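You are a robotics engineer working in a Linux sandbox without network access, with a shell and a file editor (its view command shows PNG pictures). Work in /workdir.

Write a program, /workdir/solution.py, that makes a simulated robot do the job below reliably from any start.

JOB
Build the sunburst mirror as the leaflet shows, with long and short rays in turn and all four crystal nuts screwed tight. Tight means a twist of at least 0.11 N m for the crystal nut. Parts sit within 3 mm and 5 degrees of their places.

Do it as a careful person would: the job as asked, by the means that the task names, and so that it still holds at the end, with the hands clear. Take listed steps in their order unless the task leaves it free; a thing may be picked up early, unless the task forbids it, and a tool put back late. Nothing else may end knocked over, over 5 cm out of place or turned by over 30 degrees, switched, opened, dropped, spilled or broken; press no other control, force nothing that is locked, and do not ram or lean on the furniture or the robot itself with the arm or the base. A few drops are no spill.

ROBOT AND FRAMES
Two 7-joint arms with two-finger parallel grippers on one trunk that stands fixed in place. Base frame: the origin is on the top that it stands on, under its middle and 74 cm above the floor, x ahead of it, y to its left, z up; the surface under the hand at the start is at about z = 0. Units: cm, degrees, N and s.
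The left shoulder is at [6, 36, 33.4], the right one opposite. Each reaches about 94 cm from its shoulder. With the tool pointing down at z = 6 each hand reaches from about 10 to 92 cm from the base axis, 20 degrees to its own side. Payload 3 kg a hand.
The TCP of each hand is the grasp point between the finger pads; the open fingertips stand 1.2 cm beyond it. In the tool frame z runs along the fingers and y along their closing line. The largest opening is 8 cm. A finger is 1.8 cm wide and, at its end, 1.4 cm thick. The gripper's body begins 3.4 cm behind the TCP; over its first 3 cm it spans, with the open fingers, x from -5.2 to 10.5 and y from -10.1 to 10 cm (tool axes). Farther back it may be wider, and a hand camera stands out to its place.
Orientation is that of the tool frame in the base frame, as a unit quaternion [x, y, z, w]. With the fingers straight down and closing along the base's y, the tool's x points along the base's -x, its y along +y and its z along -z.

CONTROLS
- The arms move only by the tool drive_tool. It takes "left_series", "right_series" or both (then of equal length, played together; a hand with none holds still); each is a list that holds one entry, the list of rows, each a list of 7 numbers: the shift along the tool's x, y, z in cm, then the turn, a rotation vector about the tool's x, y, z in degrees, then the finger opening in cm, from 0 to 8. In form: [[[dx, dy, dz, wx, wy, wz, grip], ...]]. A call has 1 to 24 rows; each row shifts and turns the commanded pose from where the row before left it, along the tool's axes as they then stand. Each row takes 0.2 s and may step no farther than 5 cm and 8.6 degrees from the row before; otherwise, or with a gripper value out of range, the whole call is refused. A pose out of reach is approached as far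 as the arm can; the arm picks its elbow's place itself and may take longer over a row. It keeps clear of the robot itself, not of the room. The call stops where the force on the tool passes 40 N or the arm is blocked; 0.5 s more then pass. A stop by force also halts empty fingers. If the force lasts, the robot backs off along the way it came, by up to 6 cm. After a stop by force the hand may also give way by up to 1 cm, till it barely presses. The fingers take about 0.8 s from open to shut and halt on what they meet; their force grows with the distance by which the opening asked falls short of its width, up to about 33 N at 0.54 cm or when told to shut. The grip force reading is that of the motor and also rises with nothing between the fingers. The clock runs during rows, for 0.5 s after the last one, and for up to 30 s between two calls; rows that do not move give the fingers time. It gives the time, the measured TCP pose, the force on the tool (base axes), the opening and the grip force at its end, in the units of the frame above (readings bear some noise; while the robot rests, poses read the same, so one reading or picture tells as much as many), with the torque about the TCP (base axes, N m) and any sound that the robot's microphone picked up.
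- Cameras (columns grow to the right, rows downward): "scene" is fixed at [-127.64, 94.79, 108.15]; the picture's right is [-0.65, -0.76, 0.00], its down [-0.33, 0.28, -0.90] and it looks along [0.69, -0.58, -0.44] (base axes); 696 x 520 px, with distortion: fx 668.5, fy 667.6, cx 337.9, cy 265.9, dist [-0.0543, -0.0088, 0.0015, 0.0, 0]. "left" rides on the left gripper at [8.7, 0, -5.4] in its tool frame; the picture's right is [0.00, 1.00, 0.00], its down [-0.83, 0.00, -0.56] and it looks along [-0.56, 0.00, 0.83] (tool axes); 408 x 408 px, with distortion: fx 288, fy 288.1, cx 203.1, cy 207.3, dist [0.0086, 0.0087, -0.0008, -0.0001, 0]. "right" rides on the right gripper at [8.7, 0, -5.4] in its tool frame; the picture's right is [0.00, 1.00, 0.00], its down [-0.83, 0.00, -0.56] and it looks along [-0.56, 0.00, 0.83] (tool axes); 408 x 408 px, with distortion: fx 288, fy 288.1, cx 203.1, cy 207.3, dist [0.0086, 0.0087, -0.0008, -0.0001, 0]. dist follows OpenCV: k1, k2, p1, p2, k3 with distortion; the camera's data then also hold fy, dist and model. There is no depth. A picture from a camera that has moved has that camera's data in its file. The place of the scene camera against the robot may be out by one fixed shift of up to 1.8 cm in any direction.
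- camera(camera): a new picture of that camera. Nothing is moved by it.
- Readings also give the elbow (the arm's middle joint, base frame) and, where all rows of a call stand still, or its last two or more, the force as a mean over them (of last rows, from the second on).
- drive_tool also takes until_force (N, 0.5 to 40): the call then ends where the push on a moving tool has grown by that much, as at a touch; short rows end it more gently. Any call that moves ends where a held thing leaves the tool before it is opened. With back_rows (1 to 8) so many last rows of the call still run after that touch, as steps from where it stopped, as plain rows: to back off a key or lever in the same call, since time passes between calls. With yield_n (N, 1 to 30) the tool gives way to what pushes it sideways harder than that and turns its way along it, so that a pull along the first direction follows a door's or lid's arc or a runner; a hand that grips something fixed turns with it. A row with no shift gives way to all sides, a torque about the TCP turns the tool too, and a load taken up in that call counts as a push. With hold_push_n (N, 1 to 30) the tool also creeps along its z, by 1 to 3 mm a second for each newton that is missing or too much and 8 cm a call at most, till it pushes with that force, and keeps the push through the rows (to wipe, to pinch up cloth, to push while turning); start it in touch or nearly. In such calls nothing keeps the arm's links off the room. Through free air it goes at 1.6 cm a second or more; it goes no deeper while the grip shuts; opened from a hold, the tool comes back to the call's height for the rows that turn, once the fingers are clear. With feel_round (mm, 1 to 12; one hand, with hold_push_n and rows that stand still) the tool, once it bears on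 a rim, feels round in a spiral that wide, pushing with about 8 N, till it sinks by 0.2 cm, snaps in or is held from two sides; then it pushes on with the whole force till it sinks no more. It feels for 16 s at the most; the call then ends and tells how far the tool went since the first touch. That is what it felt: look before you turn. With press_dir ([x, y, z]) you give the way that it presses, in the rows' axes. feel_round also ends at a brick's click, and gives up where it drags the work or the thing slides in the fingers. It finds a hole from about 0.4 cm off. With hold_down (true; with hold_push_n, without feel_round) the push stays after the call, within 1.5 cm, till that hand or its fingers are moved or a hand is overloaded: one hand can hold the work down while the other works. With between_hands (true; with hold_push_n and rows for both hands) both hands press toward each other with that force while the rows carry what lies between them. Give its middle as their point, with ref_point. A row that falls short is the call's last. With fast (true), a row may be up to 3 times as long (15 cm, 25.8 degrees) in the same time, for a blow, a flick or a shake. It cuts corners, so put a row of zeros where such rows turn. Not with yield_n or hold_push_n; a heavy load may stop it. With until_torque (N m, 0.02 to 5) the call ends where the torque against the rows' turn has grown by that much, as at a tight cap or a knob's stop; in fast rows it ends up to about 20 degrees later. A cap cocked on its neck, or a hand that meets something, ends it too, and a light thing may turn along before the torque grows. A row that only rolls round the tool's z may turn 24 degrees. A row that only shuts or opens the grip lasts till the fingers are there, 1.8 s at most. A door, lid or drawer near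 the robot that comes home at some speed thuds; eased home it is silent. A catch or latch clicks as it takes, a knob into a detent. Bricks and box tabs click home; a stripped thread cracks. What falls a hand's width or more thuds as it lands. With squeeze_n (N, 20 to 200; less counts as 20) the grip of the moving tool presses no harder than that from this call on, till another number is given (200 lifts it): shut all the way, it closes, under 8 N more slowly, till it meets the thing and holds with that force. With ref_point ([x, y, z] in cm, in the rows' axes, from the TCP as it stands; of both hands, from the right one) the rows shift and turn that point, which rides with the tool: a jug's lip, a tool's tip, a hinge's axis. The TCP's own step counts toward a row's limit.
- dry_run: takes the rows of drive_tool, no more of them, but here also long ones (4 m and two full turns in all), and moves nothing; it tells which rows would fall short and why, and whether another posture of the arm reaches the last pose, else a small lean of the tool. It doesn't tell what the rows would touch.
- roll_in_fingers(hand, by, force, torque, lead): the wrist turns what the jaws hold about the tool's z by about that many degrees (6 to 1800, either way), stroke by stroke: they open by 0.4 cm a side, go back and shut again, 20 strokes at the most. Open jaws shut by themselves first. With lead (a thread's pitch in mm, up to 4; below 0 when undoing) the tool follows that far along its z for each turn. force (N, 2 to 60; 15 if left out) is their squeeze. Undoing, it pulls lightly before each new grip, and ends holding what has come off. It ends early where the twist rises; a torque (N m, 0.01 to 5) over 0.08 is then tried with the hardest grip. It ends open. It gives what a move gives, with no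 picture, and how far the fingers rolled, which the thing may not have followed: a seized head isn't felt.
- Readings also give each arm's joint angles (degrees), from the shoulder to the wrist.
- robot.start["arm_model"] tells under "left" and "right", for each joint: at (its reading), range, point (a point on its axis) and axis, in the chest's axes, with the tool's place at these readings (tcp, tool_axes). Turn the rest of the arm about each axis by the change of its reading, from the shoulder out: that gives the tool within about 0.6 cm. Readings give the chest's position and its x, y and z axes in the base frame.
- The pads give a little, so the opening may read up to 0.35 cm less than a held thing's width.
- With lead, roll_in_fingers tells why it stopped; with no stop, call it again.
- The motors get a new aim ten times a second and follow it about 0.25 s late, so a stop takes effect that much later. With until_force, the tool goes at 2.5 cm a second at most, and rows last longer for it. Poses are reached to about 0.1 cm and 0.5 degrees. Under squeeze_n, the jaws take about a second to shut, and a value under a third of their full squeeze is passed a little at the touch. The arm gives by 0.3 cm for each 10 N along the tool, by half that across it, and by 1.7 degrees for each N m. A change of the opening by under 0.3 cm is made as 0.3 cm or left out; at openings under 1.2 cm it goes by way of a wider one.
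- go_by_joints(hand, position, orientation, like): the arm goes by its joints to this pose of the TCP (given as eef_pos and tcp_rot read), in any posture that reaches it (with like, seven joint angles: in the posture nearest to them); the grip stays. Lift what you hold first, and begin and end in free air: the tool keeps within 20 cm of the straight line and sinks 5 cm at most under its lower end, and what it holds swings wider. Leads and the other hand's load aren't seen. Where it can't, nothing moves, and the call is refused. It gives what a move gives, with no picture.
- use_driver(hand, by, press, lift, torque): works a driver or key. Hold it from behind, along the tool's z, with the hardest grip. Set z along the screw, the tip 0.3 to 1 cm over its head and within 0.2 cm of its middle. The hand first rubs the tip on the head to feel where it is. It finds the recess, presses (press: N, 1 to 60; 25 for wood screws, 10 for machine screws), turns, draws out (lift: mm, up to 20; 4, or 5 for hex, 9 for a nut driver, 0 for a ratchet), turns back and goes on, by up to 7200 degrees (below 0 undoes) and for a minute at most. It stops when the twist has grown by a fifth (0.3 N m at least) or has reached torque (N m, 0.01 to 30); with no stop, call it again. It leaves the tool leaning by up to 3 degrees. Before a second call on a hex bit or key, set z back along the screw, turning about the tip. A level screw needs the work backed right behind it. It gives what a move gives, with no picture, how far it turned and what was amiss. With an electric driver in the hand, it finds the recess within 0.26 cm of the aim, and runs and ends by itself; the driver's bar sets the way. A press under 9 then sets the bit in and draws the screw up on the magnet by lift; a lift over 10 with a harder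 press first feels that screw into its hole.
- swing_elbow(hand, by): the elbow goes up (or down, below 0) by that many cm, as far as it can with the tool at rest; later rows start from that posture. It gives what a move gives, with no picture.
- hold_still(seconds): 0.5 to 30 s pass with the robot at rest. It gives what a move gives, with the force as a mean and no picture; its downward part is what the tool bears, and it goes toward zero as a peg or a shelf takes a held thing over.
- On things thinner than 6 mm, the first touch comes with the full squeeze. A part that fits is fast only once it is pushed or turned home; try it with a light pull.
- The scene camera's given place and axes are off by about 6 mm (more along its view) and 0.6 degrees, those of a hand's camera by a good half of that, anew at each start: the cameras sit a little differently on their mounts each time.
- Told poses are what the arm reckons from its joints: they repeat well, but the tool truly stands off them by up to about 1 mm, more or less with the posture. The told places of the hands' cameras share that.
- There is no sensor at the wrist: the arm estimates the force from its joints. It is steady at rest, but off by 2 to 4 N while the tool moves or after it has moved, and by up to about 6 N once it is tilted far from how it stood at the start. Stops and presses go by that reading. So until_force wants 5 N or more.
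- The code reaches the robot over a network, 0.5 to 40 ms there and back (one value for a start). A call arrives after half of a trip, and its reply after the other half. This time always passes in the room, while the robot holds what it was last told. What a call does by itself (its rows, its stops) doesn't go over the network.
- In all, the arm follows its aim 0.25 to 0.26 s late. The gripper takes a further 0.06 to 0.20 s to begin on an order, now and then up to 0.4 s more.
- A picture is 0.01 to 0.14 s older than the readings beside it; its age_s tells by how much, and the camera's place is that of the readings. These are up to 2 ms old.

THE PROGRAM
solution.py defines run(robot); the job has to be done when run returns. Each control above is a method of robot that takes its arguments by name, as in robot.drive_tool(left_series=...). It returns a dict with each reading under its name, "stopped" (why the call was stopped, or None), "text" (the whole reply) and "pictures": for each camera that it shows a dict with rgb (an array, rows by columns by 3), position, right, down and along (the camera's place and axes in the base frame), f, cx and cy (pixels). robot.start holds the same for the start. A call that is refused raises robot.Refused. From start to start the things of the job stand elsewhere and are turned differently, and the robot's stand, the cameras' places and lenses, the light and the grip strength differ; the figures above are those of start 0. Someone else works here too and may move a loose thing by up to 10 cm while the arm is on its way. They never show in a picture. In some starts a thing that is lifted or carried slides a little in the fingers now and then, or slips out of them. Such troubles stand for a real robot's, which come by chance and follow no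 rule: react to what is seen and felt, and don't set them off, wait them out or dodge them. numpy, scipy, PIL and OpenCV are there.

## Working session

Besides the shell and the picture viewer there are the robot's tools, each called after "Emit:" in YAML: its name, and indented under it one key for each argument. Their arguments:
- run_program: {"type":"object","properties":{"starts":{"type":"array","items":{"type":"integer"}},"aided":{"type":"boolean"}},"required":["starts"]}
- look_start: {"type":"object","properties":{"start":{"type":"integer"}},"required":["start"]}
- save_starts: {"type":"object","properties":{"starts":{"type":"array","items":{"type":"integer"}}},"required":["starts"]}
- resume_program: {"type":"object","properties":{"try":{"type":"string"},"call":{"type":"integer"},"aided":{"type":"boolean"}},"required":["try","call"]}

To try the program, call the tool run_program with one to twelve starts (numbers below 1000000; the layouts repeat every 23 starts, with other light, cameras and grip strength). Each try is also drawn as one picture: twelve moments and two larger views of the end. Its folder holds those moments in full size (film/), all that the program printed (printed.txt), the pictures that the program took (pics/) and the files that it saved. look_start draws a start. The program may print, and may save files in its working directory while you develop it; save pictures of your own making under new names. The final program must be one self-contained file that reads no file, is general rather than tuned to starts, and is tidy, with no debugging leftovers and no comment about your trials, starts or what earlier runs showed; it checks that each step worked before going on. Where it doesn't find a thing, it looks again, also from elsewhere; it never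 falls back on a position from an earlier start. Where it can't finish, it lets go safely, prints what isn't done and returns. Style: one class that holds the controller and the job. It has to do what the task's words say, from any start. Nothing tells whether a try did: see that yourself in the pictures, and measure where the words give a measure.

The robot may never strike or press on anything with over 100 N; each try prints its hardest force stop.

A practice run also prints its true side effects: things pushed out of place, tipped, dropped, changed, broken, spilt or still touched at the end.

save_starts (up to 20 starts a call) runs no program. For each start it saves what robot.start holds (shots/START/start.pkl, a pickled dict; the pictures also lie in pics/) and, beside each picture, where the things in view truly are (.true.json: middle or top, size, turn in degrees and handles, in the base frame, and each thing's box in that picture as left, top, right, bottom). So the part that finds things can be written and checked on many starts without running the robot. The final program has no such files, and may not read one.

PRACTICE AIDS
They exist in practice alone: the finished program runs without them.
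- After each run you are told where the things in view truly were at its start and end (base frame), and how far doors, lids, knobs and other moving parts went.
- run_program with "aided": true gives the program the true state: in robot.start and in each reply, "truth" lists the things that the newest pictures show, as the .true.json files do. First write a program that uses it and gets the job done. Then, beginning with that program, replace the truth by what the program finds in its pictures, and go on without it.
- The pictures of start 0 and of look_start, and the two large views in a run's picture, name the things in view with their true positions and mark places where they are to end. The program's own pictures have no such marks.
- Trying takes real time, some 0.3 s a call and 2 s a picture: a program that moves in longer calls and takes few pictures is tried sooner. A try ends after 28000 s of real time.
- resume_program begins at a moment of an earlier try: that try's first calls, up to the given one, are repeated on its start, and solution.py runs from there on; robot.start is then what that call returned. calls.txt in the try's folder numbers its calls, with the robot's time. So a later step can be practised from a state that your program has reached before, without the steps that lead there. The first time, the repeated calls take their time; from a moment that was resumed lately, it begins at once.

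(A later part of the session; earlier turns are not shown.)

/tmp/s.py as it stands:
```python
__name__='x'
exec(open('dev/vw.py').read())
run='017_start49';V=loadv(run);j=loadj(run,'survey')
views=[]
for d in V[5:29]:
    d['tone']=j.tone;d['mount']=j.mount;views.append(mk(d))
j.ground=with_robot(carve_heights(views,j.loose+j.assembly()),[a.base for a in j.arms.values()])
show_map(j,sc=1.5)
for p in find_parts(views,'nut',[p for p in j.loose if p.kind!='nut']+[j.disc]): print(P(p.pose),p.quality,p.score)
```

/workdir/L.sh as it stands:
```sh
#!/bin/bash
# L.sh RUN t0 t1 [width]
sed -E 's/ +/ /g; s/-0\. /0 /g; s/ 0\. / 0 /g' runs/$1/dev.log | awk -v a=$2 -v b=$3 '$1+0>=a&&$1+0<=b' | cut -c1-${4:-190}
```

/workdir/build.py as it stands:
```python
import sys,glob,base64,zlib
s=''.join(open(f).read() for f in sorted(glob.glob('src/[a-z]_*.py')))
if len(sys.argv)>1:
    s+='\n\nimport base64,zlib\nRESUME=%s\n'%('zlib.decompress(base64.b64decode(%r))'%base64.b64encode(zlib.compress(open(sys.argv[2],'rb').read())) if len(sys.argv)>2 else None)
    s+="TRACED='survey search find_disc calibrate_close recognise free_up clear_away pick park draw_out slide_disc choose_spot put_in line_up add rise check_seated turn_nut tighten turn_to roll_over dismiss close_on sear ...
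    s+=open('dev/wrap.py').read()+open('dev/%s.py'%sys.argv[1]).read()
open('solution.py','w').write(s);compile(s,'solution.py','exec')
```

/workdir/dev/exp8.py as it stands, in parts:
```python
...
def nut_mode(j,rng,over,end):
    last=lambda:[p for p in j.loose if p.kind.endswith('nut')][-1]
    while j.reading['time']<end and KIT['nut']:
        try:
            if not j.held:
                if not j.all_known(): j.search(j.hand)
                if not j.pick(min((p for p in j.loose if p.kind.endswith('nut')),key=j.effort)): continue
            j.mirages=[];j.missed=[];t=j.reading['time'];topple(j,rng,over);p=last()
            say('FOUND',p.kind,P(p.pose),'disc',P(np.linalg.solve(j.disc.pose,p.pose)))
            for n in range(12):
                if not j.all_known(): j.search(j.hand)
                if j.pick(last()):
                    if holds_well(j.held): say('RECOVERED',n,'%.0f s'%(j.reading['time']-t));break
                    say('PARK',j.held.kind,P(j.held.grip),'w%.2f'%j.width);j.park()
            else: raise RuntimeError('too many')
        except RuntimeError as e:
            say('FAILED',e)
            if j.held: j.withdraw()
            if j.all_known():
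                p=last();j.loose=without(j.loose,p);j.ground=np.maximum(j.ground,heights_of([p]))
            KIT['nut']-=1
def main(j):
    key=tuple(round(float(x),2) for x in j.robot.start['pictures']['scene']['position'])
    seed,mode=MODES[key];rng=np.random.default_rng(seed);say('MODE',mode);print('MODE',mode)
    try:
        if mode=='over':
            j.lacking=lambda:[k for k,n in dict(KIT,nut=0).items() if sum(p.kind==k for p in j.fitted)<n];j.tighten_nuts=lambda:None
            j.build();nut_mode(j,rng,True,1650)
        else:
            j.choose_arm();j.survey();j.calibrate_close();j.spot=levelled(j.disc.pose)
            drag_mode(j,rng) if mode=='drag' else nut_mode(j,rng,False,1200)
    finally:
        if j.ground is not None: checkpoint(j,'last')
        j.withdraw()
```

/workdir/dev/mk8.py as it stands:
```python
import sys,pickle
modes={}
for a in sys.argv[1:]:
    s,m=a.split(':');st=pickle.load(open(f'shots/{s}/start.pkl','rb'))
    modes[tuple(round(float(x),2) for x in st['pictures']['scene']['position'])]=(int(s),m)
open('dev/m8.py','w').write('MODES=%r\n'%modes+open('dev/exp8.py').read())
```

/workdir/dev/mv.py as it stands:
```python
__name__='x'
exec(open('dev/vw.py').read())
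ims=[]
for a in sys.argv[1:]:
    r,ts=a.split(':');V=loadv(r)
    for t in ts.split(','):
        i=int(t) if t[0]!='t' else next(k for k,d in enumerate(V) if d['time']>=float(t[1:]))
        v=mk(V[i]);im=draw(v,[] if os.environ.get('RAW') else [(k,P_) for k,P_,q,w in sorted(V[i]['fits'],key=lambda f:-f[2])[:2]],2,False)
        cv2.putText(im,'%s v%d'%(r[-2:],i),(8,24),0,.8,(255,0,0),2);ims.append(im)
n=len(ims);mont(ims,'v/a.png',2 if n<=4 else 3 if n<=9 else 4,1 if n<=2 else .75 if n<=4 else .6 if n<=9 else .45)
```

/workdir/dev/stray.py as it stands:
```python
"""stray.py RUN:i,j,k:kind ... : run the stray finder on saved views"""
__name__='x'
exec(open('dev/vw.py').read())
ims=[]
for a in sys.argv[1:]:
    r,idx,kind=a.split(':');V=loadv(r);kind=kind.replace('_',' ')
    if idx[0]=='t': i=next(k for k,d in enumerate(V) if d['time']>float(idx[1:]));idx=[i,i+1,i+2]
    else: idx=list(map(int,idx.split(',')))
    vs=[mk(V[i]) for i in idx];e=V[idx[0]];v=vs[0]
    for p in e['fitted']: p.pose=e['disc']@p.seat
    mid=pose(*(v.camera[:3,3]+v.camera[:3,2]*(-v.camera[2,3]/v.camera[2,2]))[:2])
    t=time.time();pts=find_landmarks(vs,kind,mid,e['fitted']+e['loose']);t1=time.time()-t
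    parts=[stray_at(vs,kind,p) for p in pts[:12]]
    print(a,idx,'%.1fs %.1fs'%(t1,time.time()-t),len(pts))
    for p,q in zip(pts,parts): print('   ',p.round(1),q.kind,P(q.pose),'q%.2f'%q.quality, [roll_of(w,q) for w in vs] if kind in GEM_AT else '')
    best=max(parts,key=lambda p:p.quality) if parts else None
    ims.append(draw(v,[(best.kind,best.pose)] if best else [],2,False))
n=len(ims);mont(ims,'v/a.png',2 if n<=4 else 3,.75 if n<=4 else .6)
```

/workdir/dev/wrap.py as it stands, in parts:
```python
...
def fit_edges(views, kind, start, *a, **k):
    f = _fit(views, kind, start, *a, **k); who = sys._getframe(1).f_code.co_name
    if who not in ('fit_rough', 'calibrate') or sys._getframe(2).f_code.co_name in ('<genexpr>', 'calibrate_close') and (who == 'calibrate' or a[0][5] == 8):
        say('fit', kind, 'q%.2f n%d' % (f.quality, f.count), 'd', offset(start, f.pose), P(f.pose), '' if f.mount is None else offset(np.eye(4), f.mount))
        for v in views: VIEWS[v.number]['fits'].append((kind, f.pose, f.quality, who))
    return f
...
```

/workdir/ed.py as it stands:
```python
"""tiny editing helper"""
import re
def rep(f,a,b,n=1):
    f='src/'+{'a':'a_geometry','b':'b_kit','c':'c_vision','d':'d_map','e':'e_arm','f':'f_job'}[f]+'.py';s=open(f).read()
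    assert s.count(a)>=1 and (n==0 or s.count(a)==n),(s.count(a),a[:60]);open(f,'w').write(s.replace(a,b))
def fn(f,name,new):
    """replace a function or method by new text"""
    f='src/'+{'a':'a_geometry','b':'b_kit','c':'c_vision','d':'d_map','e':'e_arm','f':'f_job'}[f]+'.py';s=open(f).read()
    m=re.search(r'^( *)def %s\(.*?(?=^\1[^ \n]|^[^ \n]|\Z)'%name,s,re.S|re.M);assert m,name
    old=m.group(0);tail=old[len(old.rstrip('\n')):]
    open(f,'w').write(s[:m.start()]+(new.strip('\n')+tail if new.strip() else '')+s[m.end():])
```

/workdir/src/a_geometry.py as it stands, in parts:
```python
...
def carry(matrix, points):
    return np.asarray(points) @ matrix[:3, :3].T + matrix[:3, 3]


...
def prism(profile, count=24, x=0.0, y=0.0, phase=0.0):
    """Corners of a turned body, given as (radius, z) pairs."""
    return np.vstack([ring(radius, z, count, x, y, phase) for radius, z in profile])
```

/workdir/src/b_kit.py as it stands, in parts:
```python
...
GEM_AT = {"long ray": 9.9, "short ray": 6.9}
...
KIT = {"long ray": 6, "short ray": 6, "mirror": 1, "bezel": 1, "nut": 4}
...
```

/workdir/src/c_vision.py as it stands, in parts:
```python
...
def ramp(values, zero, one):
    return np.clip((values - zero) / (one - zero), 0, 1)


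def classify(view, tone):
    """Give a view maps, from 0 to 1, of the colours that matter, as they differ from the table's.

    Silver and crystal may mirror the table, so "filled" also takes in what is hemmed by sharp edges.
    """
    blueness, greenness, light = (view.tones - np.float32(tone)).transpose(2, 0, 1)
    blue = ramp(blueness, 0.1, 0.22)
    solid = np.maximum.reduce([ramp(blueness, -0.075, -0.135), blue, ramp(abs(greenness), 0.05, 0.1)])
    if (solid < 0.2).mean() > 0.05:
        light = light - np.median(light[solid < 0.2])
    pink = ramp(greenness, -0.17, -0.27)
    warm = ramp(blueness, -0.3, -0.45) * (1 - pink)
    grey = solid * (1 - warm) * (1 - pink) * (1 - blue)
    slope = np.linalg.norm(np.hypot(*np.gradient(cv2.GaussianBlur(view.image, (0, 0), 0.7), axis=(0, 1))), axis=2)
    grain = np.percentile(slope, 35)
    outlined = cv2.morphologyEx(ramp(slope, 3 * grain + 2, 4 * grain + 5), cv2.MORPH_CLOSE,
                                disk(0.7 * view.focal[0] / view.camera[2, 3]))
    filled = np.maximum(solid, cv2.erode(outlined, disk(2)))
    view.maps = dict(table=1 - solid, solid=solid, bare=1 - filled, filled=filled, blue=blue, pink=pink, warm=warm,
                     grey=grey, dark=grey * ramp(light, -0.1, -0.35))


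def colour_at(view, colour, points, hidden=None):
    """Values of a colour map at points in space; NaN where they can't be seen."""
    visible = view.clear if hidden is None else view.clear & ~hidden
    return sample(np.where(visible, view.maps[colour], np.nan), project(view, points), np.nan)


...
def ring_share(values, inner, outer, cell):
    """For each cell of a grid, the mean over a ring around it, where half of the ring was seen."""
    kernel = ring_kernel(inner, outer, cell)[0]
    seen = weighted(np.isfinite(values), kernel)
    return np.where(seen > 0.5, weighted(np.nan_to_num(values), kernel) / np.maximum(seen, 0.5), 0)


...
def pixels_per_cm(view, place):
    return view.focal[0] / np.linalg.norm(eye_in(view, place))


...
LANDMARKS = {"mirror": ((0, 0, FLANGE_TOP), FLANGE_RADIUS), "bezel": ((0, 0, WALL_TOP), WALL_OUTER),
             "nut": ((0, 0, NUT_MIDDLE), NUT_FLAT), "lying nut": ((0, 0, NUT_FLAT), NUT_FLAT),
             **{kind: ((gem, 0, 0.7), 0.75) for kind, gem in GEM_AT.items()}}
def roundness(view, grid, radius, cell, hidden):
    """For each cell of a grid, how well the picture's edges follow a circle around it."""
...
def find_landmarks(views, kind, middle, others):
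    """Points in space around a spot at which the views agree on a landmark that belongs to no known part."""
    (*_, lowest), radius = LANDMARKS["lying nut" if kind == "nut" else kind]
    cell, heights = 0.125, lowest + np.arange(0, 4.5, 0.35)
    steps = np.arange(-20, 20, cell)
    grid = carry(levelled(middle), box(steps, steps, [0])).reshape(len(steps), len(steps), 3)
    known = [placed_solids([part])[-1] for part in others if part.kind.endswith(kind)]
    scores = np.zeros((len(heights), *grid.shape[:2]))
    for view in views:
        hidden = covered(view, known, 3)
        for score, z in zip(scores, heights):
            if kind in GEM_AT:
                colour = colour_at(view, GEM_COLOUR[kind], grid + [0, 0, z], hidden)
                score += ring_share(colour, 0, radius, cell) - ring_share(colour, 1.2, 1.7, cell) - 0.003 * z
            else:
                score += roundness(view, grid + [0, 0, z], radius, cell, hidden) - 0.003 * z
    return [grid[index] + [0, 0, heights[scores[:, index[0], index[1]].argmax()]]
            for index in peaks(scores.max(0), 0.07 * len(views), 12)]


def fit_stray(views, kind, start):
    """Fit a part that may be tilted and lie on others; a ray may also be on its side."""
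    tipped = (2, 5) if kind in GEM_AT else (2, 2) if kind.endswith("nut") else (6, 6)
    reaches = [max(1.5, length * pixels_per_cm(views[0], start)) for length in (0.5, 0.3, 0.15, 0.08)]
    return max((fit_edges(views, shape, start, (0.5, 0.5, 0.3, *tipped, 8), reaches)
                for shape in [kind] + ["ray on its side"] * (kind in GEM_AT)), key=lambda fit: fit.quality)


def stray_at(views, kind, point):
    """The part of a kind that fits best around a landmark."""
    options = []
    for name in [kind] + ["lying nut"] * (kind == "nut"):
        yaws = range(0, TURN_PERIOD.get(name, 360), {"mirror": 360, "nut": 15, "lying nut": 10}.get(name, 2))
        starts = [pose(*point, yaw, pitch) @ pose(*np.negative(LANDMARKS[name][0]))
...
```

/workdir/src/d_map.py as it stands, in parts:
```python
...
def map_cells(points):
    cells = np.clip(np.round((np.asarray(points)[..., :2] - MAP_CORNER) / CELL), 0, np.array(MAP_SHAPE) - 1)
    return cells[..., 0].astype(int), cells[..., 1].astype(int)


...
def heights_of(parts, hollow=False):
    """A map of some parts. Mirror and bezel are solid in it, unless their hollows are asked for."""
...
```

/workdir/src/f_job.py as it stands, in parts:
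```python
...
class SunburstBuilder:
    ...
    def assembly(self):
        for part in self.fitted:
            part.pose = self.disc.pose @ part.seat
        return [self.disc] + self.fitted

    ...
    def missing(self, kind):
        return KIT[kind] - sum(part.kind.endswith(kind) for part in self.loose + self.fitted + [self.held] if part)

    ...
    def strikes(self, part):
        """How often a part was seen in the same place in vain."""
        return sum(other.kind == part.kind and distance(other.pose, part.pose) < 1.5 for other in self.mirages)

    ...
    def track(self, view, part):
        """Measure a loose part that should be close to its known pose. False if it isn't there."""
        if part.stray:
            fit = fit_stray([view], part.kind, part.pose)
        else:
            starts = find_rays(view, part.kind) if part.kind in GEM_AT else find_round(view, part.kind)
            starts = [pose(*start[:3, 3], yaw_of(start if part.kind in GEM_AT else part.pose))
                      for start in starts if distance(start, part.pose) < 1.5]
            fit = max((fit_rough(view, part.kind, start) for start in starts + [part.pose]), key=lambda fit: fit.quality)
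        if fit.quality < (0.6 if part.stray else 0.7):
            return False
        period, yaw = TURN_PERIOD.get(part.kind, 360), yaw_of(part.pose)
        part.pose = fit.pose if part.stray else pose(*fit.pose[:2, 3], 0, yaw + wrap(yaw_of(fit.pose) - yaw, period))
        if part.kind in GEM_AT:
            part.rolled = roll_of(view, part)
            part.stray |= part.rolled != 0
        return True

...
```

View /workdir/v/a.png

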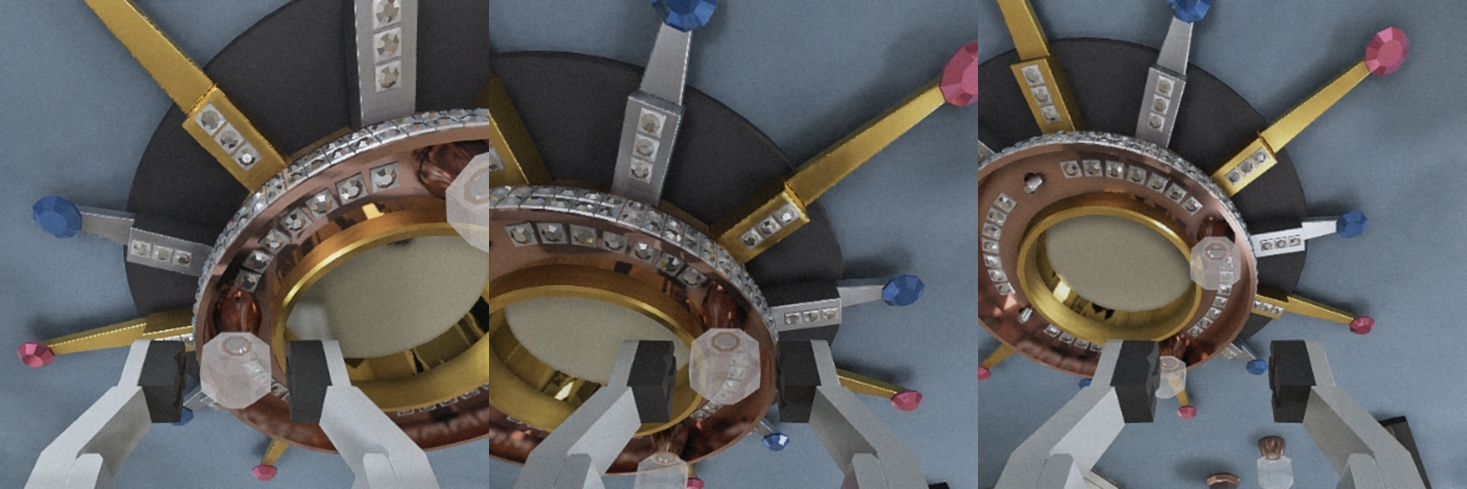

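```bash
cd /workdir && export OMP_NUM_THREADS=1 OPENBLAS_NUM_THREADS=1; cat > /tmp/e.py <<'E'
import sys;sys.path.insert(0,'.')
from ed import *
rep('c','''    grey = solid * (1 - warm) * (1 - pink) * (1 - blue)
''','''    plain = (1 - warm) * (1 - pink) * (1 - blue)
''')
rep('c','''                     grey=grey, dark=grey * ramp(light, -0.1, -0.35))''',
'''                     grey=solid * plain, dark=solid * plain * ramp(light, -0.1, -0.35),
                     pale=plain * ramp(light, -0.5, -0.25))''')
rep('c','''                score += roundness(view, grid + [0, 0, z], radius, cell, hidden) - 0.003 * z
''','''                pale = ring_share(colour_at(view, "pale", grid + [0, 0, z]), 0, 0.8, cell) if kind == "nut" else 1
                score += pale * roundness(view, grid + [0, 0, z], radius, cell, hidden) - 0.003 * z
''')
fn('c','fit_stray','''
def fit_stray(views, kind, start):
    """Fit a part that may be tilted and lie on others. A ray may also be on its side; a nut's crystal must be pale."""
    tipped = (2, 5) if kind in GEM_AT else (2, 2) if kind.endswith("nut") else (6, 6)
    reaches = [max(1.5, length * pixels_per_cm(views[0], start)) for length in (0.5, 0.3, 0.15, 0.08)]
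    fit = max((fit_edges(views, shape, start, (0.5, 0.5, 0.3, *tipped, 8), reaches)
               for shape in [kind] + ["ray on its side"] * (kind in GEM_AT)), key=lambda fit: fit.quality)
    if kind.endswith("nut"):
        crystal = carry(fit.pose, prism(((0.35, 0), (0.75, 0)), 10) + LANDMARKS[kind][0])
        pale = np.array([colour_at(view, "pale", crystal) for view in views])
        fit.quality *= ramp(np.nansum(pale) / max(np.isfinite(pale).sum(), 1), 0.3, 0.8)
    return fit
''')
s=open('dev/exp8.py').read()
s=s.replace("while j.reading['time']<end and KIT['nut']:","while j.reading['time']<end and KIT['nut']>sum(p.kind=='nut' for p in j.fitted):")
s=s.replace("dict(KIT,nut=0)","dict(KIT,nut=seed%2)").replace("True,1650","True,1900").replace("False,1200","False,1700")
open('dev/exp8.py','w').write(s)
E
python /tmp/e.py; python dev/stray.py 025_start106:19,20,21:nut 025_start106:28,29,30:nut 025_start106:42,43,44:nut 025_start111:22,23,24:nut 025_start111:34,35,36:nut; python dev/sim.py 0 0 9 21
```

```text
025_start106:19,20,21:nut [19, 20, 21] 1.6s 4.7s 30
    [ 33.6 -67.4   1.1] lying nut (33.59,-67.24,-0.05 y-40.5 t0.3) q0.88 
    [ 21.5 -58.4   1.1] lying nut (21.71,-58.28,0.07 y-81.3 t0.2) q0.62 
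    [ 43.1 -58.2   1.4] lying nut (43.31,-58.33,0.30 y85.5 t0.2) q0.57 
    [ 32.8 -57.4   1.1] lying nut (32.80,-57.36,0.17 y-90.8 t0.2) q0.55 
    [ 32.4 -54.    1.1] lying nut (32.53,-54.10,-0.02 y89.7 t0.3) q0.63 
    [ 50.6 -56.9   4.9] lying nut (50.52,-56.86,3.80 y-22.0 t0.1) q0.87 
    [ 21.1 -55.1   1.8] lying nut (21.28,-55.09,0.40 y90.7 t0.4) q0.62 
    [ 35.3 -75.    4.2] nut (35.21,-74.93,2.03 y1.3 t0.2) q0.42 
    [ 42.8 -61.5   1.1] lying nut (42.85,-61.64,-0.08 y59.4 t0.1) q0.64 
    [ 34.8 -60.4   1.1] lying nut (34.81,-60.39,-0.02 y-149.9 t0.1) q0.45 
    [ 22.  -60.4   1.1] lying nut (22.14,-60.39,-0.21 y97.4 t0.1) q0.60 
    [ 34.4 -64.6   1.1] lying nut (34.54,-64.64,0.33 y44.6 t0.3) q0.46 
025_start106:28,29,30:nut [28, 29, 30] 1.4s 4.5s 30
    [ 29.6 -57.9   1.4] lying nut (29.61,-57.80,0.05 y-65.2 t0.8) q0.88 
    [ 21.  -54.5   1.1] lying nut (20.97,-54.72,-0.16 y103.3 t0.2) q0.54 
    [ 32.9 -54.    1.4] lying nut (32.72,-54.23,0.32 y106.4 t0.3) q0.71 
    [ 43.  -61.6   1.1] lying nut (42.76,-61.63,-0.03 y52.0 t0.4) q0.56 
    [ 21.7 -58.4   1.1] lying nut (21.46,-58.37,-0.20 y-86.5 t0.2) q0.56 
    [ 48.4 -57.5   2.8] lying nut (48.43,-57.63,1.87 y175.0 t0.3) q0.52 
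    [ 32.9 -57.5   1.4] lying nut (32.72,-57.36,0.26 y-107.4 t0.2) q0.62 
    [ 48.1 -59.5   3.9] lying nut (48.29,-59.48,2.58 y79.4 t0.4) q0.60 
    [ 30.9 -59.6   1.1] lying nut (30.98,-59.54,-0.02 y-174.0 t0.1) q0.44 
    [ 43.5 -57.6   1.1] lying nut (43.69,-57.68,-0.10 y166.8 t0.3) q0.39 
    [ 33.4 -46.9   1.1] lying nut (33.43,-46.86,-0.04 y-124.3 t0.1) q0.29 
    [ 49.7 -59.9   1.8] lying nut (49.66,-59.98,0.85 y76.0 t0.2) q0.48 
025_start106:42,43,44:nut [42, 43, 44] 1.4s 4.3s 30
    [ 24.1 -10.    1.1] lying nut (24.23,-9.85,0.17 y-112.7 t0.2) q0.52 
    [16.8 -3.3  1.1] lying nut (16.98,-3.00,-0.26 y-129.1 t0.4) q0.60 
    [25.5 -6.3  1.1] lying nut (25.73,-6.37,0.07 y-59.6 t0.1) q0.58 
    [ 16.1 -10.    1.1] lying nut (16.01,-10.16,-0.07 y131.3 t0.2) q0.54 
    [33.1 -7.1  1.4] lying nut (33.21,-7.20,0.24 y93.4 t0.1) q0.62 
    [19.3 -0.4  1.4] lying nut (19.40,-0.55,0.06 y97.6 t0.1) q0.61 
    [ 32.6 -11.    1.1] lying nut (32.50,-11.01,-0.20 y-68.9 t0.2) q0.58 
    [11.9 -6.3  1.1] lying nut (11.75,-6.36,-0.25 y-124.3 t0.1) q0.41 
    [  8.6 -12.    1.8] lying nut (8.52,-12.06,0.81 y104.6 t0.2) q0.30 
    [ 18.4 -13.4   1.4] lying nut (18.55,-13.41,0.20 y-104.2 t0.2) q0.26 
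    [11.1 -9.4  1.1] lying nut (10.97,-9.31,0.05 y-50.8 t0.1) q0.35 
    [29.6 10.4  1.1] lying nut (29.72,10.44,-0.12 y54.9 t0.2) q0.38 
025_start111:22,23,24:nut [22, 23, 24] 1.4s 5.1s 30
    [ 43.8 -43.5   1.1] lying nut (43.80,-43.41,-0.01 y-102.8 t0.6) q0.90 
    [ 54.8 -49.4   5.3] nut (54.69,-49.26,3.50 y-1.2 t0.3) q0.74 
    [ 35.9 -46.8   1.1] lying nut (36.20,-46.86,0.16 y101.0 t0.0) q0.55 
    [ 49.2 -29.3   2.8] lying nut (49.15,-29.27,1.80 y-145.1 t0.3) q0.61 
    [ 52.4 -50.9   3.2] lying nut (52.28,-50.69,1.93 y-153.7 t0.1) q0.60 
    [ 53.3 -45.6   5.3] lying nut (53.11,-45.45,4.28 y104.2 t0.2) q0.61 
    [ 52.2 -48.9   3.2] nut (51.96,-48.77,1.01 y30.5 t0.2) q0.66 
    [ 54.2 -38.9   5.3] lying nut (54.20,-38.92,4.19 y99.7 t0.1) q0.73 
    [ 37.7 -50.3   1.4] lying nut (37.79,-50.39,0.28 y137.6 t0.5) q0.50 
    [ 54.2 -53.1   5.3] lying nut (54.18,-53.10,4.15 y-91.6 t0.2) q0.57 
    [ 56.9 -48.5   1.4] lying nut (56.95,-48.59,0.30 y131.3 t0.1) q0.57 
    [ 52.5 -43.3   4.6] lying nut (52.63,-43.16,3.56 y-129.4 t0.1) q0.54 
025_start111:34,35,36:nut [34, 35, 36] 1.5s 4.5s 30
    [ 35.2 -16.    1.1] lying nut (35.12,-15.89,-0.03 y-66.3 t0.4) q0.91 
    [43.6 -9.8  1.4] lying nut (43.38,-9.86,0.42 y-77.2 t0.1) q0.66 
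    [ 24.1 -13.5   1.1] lying nut (24.08,-13.33,0.04 y-46.2 t0.2) q0.60 
    [32.5 -9.1  1.1] lying nut (32.61,-9.17,-0.01 y72.7 t0.3) q0.63 
    [42.3 -6.1  1.1] lying nut (42.29,-6.15,-0.12 y-64.4 t0.3) q0.59 
    [34.3 -7.3  1.1] lying nut (34.25,-7.30,-0.05 y145.9 t0.1) q0.55 
    [ 32.5 -13.    1.1] lying nut (32.64,-12.99,-0.29 y151.7 t0.2) q0.65 
    [30.6 -7.   1.1] lying nut (30.42,-6.80,-0.19 y169.8 t0.2) q0.52 
    [ 48.8 -15.7   4.2] lying nut (48.95,-15.53,3.15 y166.6 t0.4) q0.60 
    [39.1 -4.5  1.1] lying nut (39.10,-4.31,-0.07 y174.5 t0.2) q0.43 
    [ 50.6 -23.5   4.9] lying nut (50.83,-23.50,3.80 y179.8 t0.3) q0.67 
    [ 34.6 -10.1   1.1] lying nut (34.69,-10.18,-0.01 y-138.1 t0.1) q0.53 
9 r 18 spot [45. 64.] {'park': 9, 'high': np.int64(0), 'slide': 1, 'reloc': 1, 'drag10/2.1': 1} z>2: 0.40 of 1825 17s ok
21 l 18 spot [ 57. -50.] {'park': 9, 'high': np.int64(0), 'slide': 1, 'reloc': 5, 'drag-9/2.1': 1, 'drag50/1.9': 1, 'drag50/2.3': 1, 'noik': 2, 'drag31/2.3': 1, 'drag10/2.1': 1} z>2: 0.59 of 1550 31s ok
```

```bash
cd /workdir && export OMP_NUM_THREADS=1 OPENBLAS_NUM_THREADS=1; ./L.sh 025_start106 255 300 150 | grep "DROP\|look\|FOUND\|recogn\|dismiss"; RAW=1 python dev/mv.py 025_start106:41,42,43,44
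```

```text
 261.4 recognise short ray(16.80,-2.49,0.00 y45.0 t0.0)
 261.4 look v37
 261.4 <recognise True cpu0
 274.5 look v38
 277.7 look v39
 281.8 look v40
 285.4 recognise short ray(17.11,-2.98,0.00 y46.2 t0.0)
 285.4 look v41
 285.4 dismiss short ray(17.11,-2.98,0.00 y46.2 t0.0)
 288.8 look v42
 291.9 look v43
 296.1 look v44
 296.1 <recognise False cpu6
```

View /workdir/v/a.png

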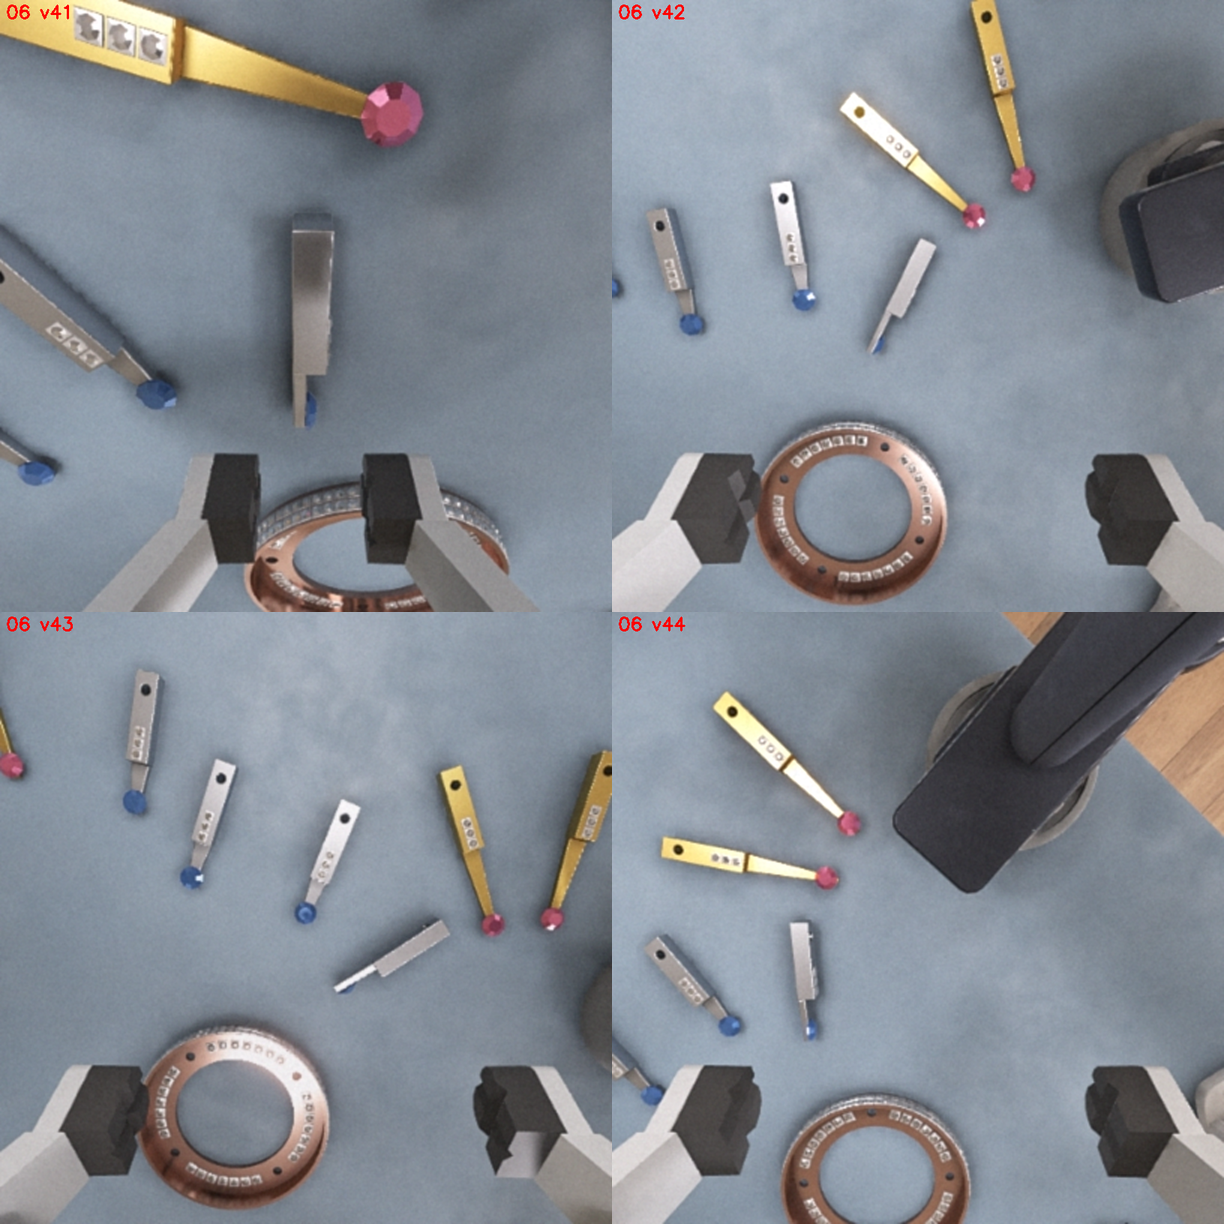

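```bash
cd /workdir && export OMP_NUM_THREADS=1 OPENBLAS_NUM_THREADS=1; cat > /tmp/e.py <<'E'
import sys;sys.path.insert(0,'.')
from ed import *
fn('f','take_strays','''
    def take_strays(self, views, place):
        """Find missing parts that have fallen over, or onto others, around a spot."""
        for kind in KIT:
            for _ in range(self.missing(kind)):
                rays = heights_of([part for part in self.loose + self.assembly() if part.kind in GEM_AT])
                points = [point for point in find_landmarks(views, kind, place, self.loose + self.fitted)
                          if not self.ground[map_cells(point)] and (kind != "nut" or point[2] > rays[map_cells(point)] + 0.6)]
                found = [stray_at(views, kind, point) for point in points[:3 if kind in GEM_AT else 8]]
                for part in found:
                    part.quality -= 0.08 * self.strikes(part)
                self.loose += [part for part in sorted(found, key=lambda part: -part.quality)[:1] if part.quality > 0.6]
''')
E
python /tmp/e.py; python dev/mk8.py 111:table 106:table 108:table 131:table 114:over 116:over 121:over 122:over 124:over 126:over 128:over 135:over && python build.py m8
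```

```text
(no output)
```

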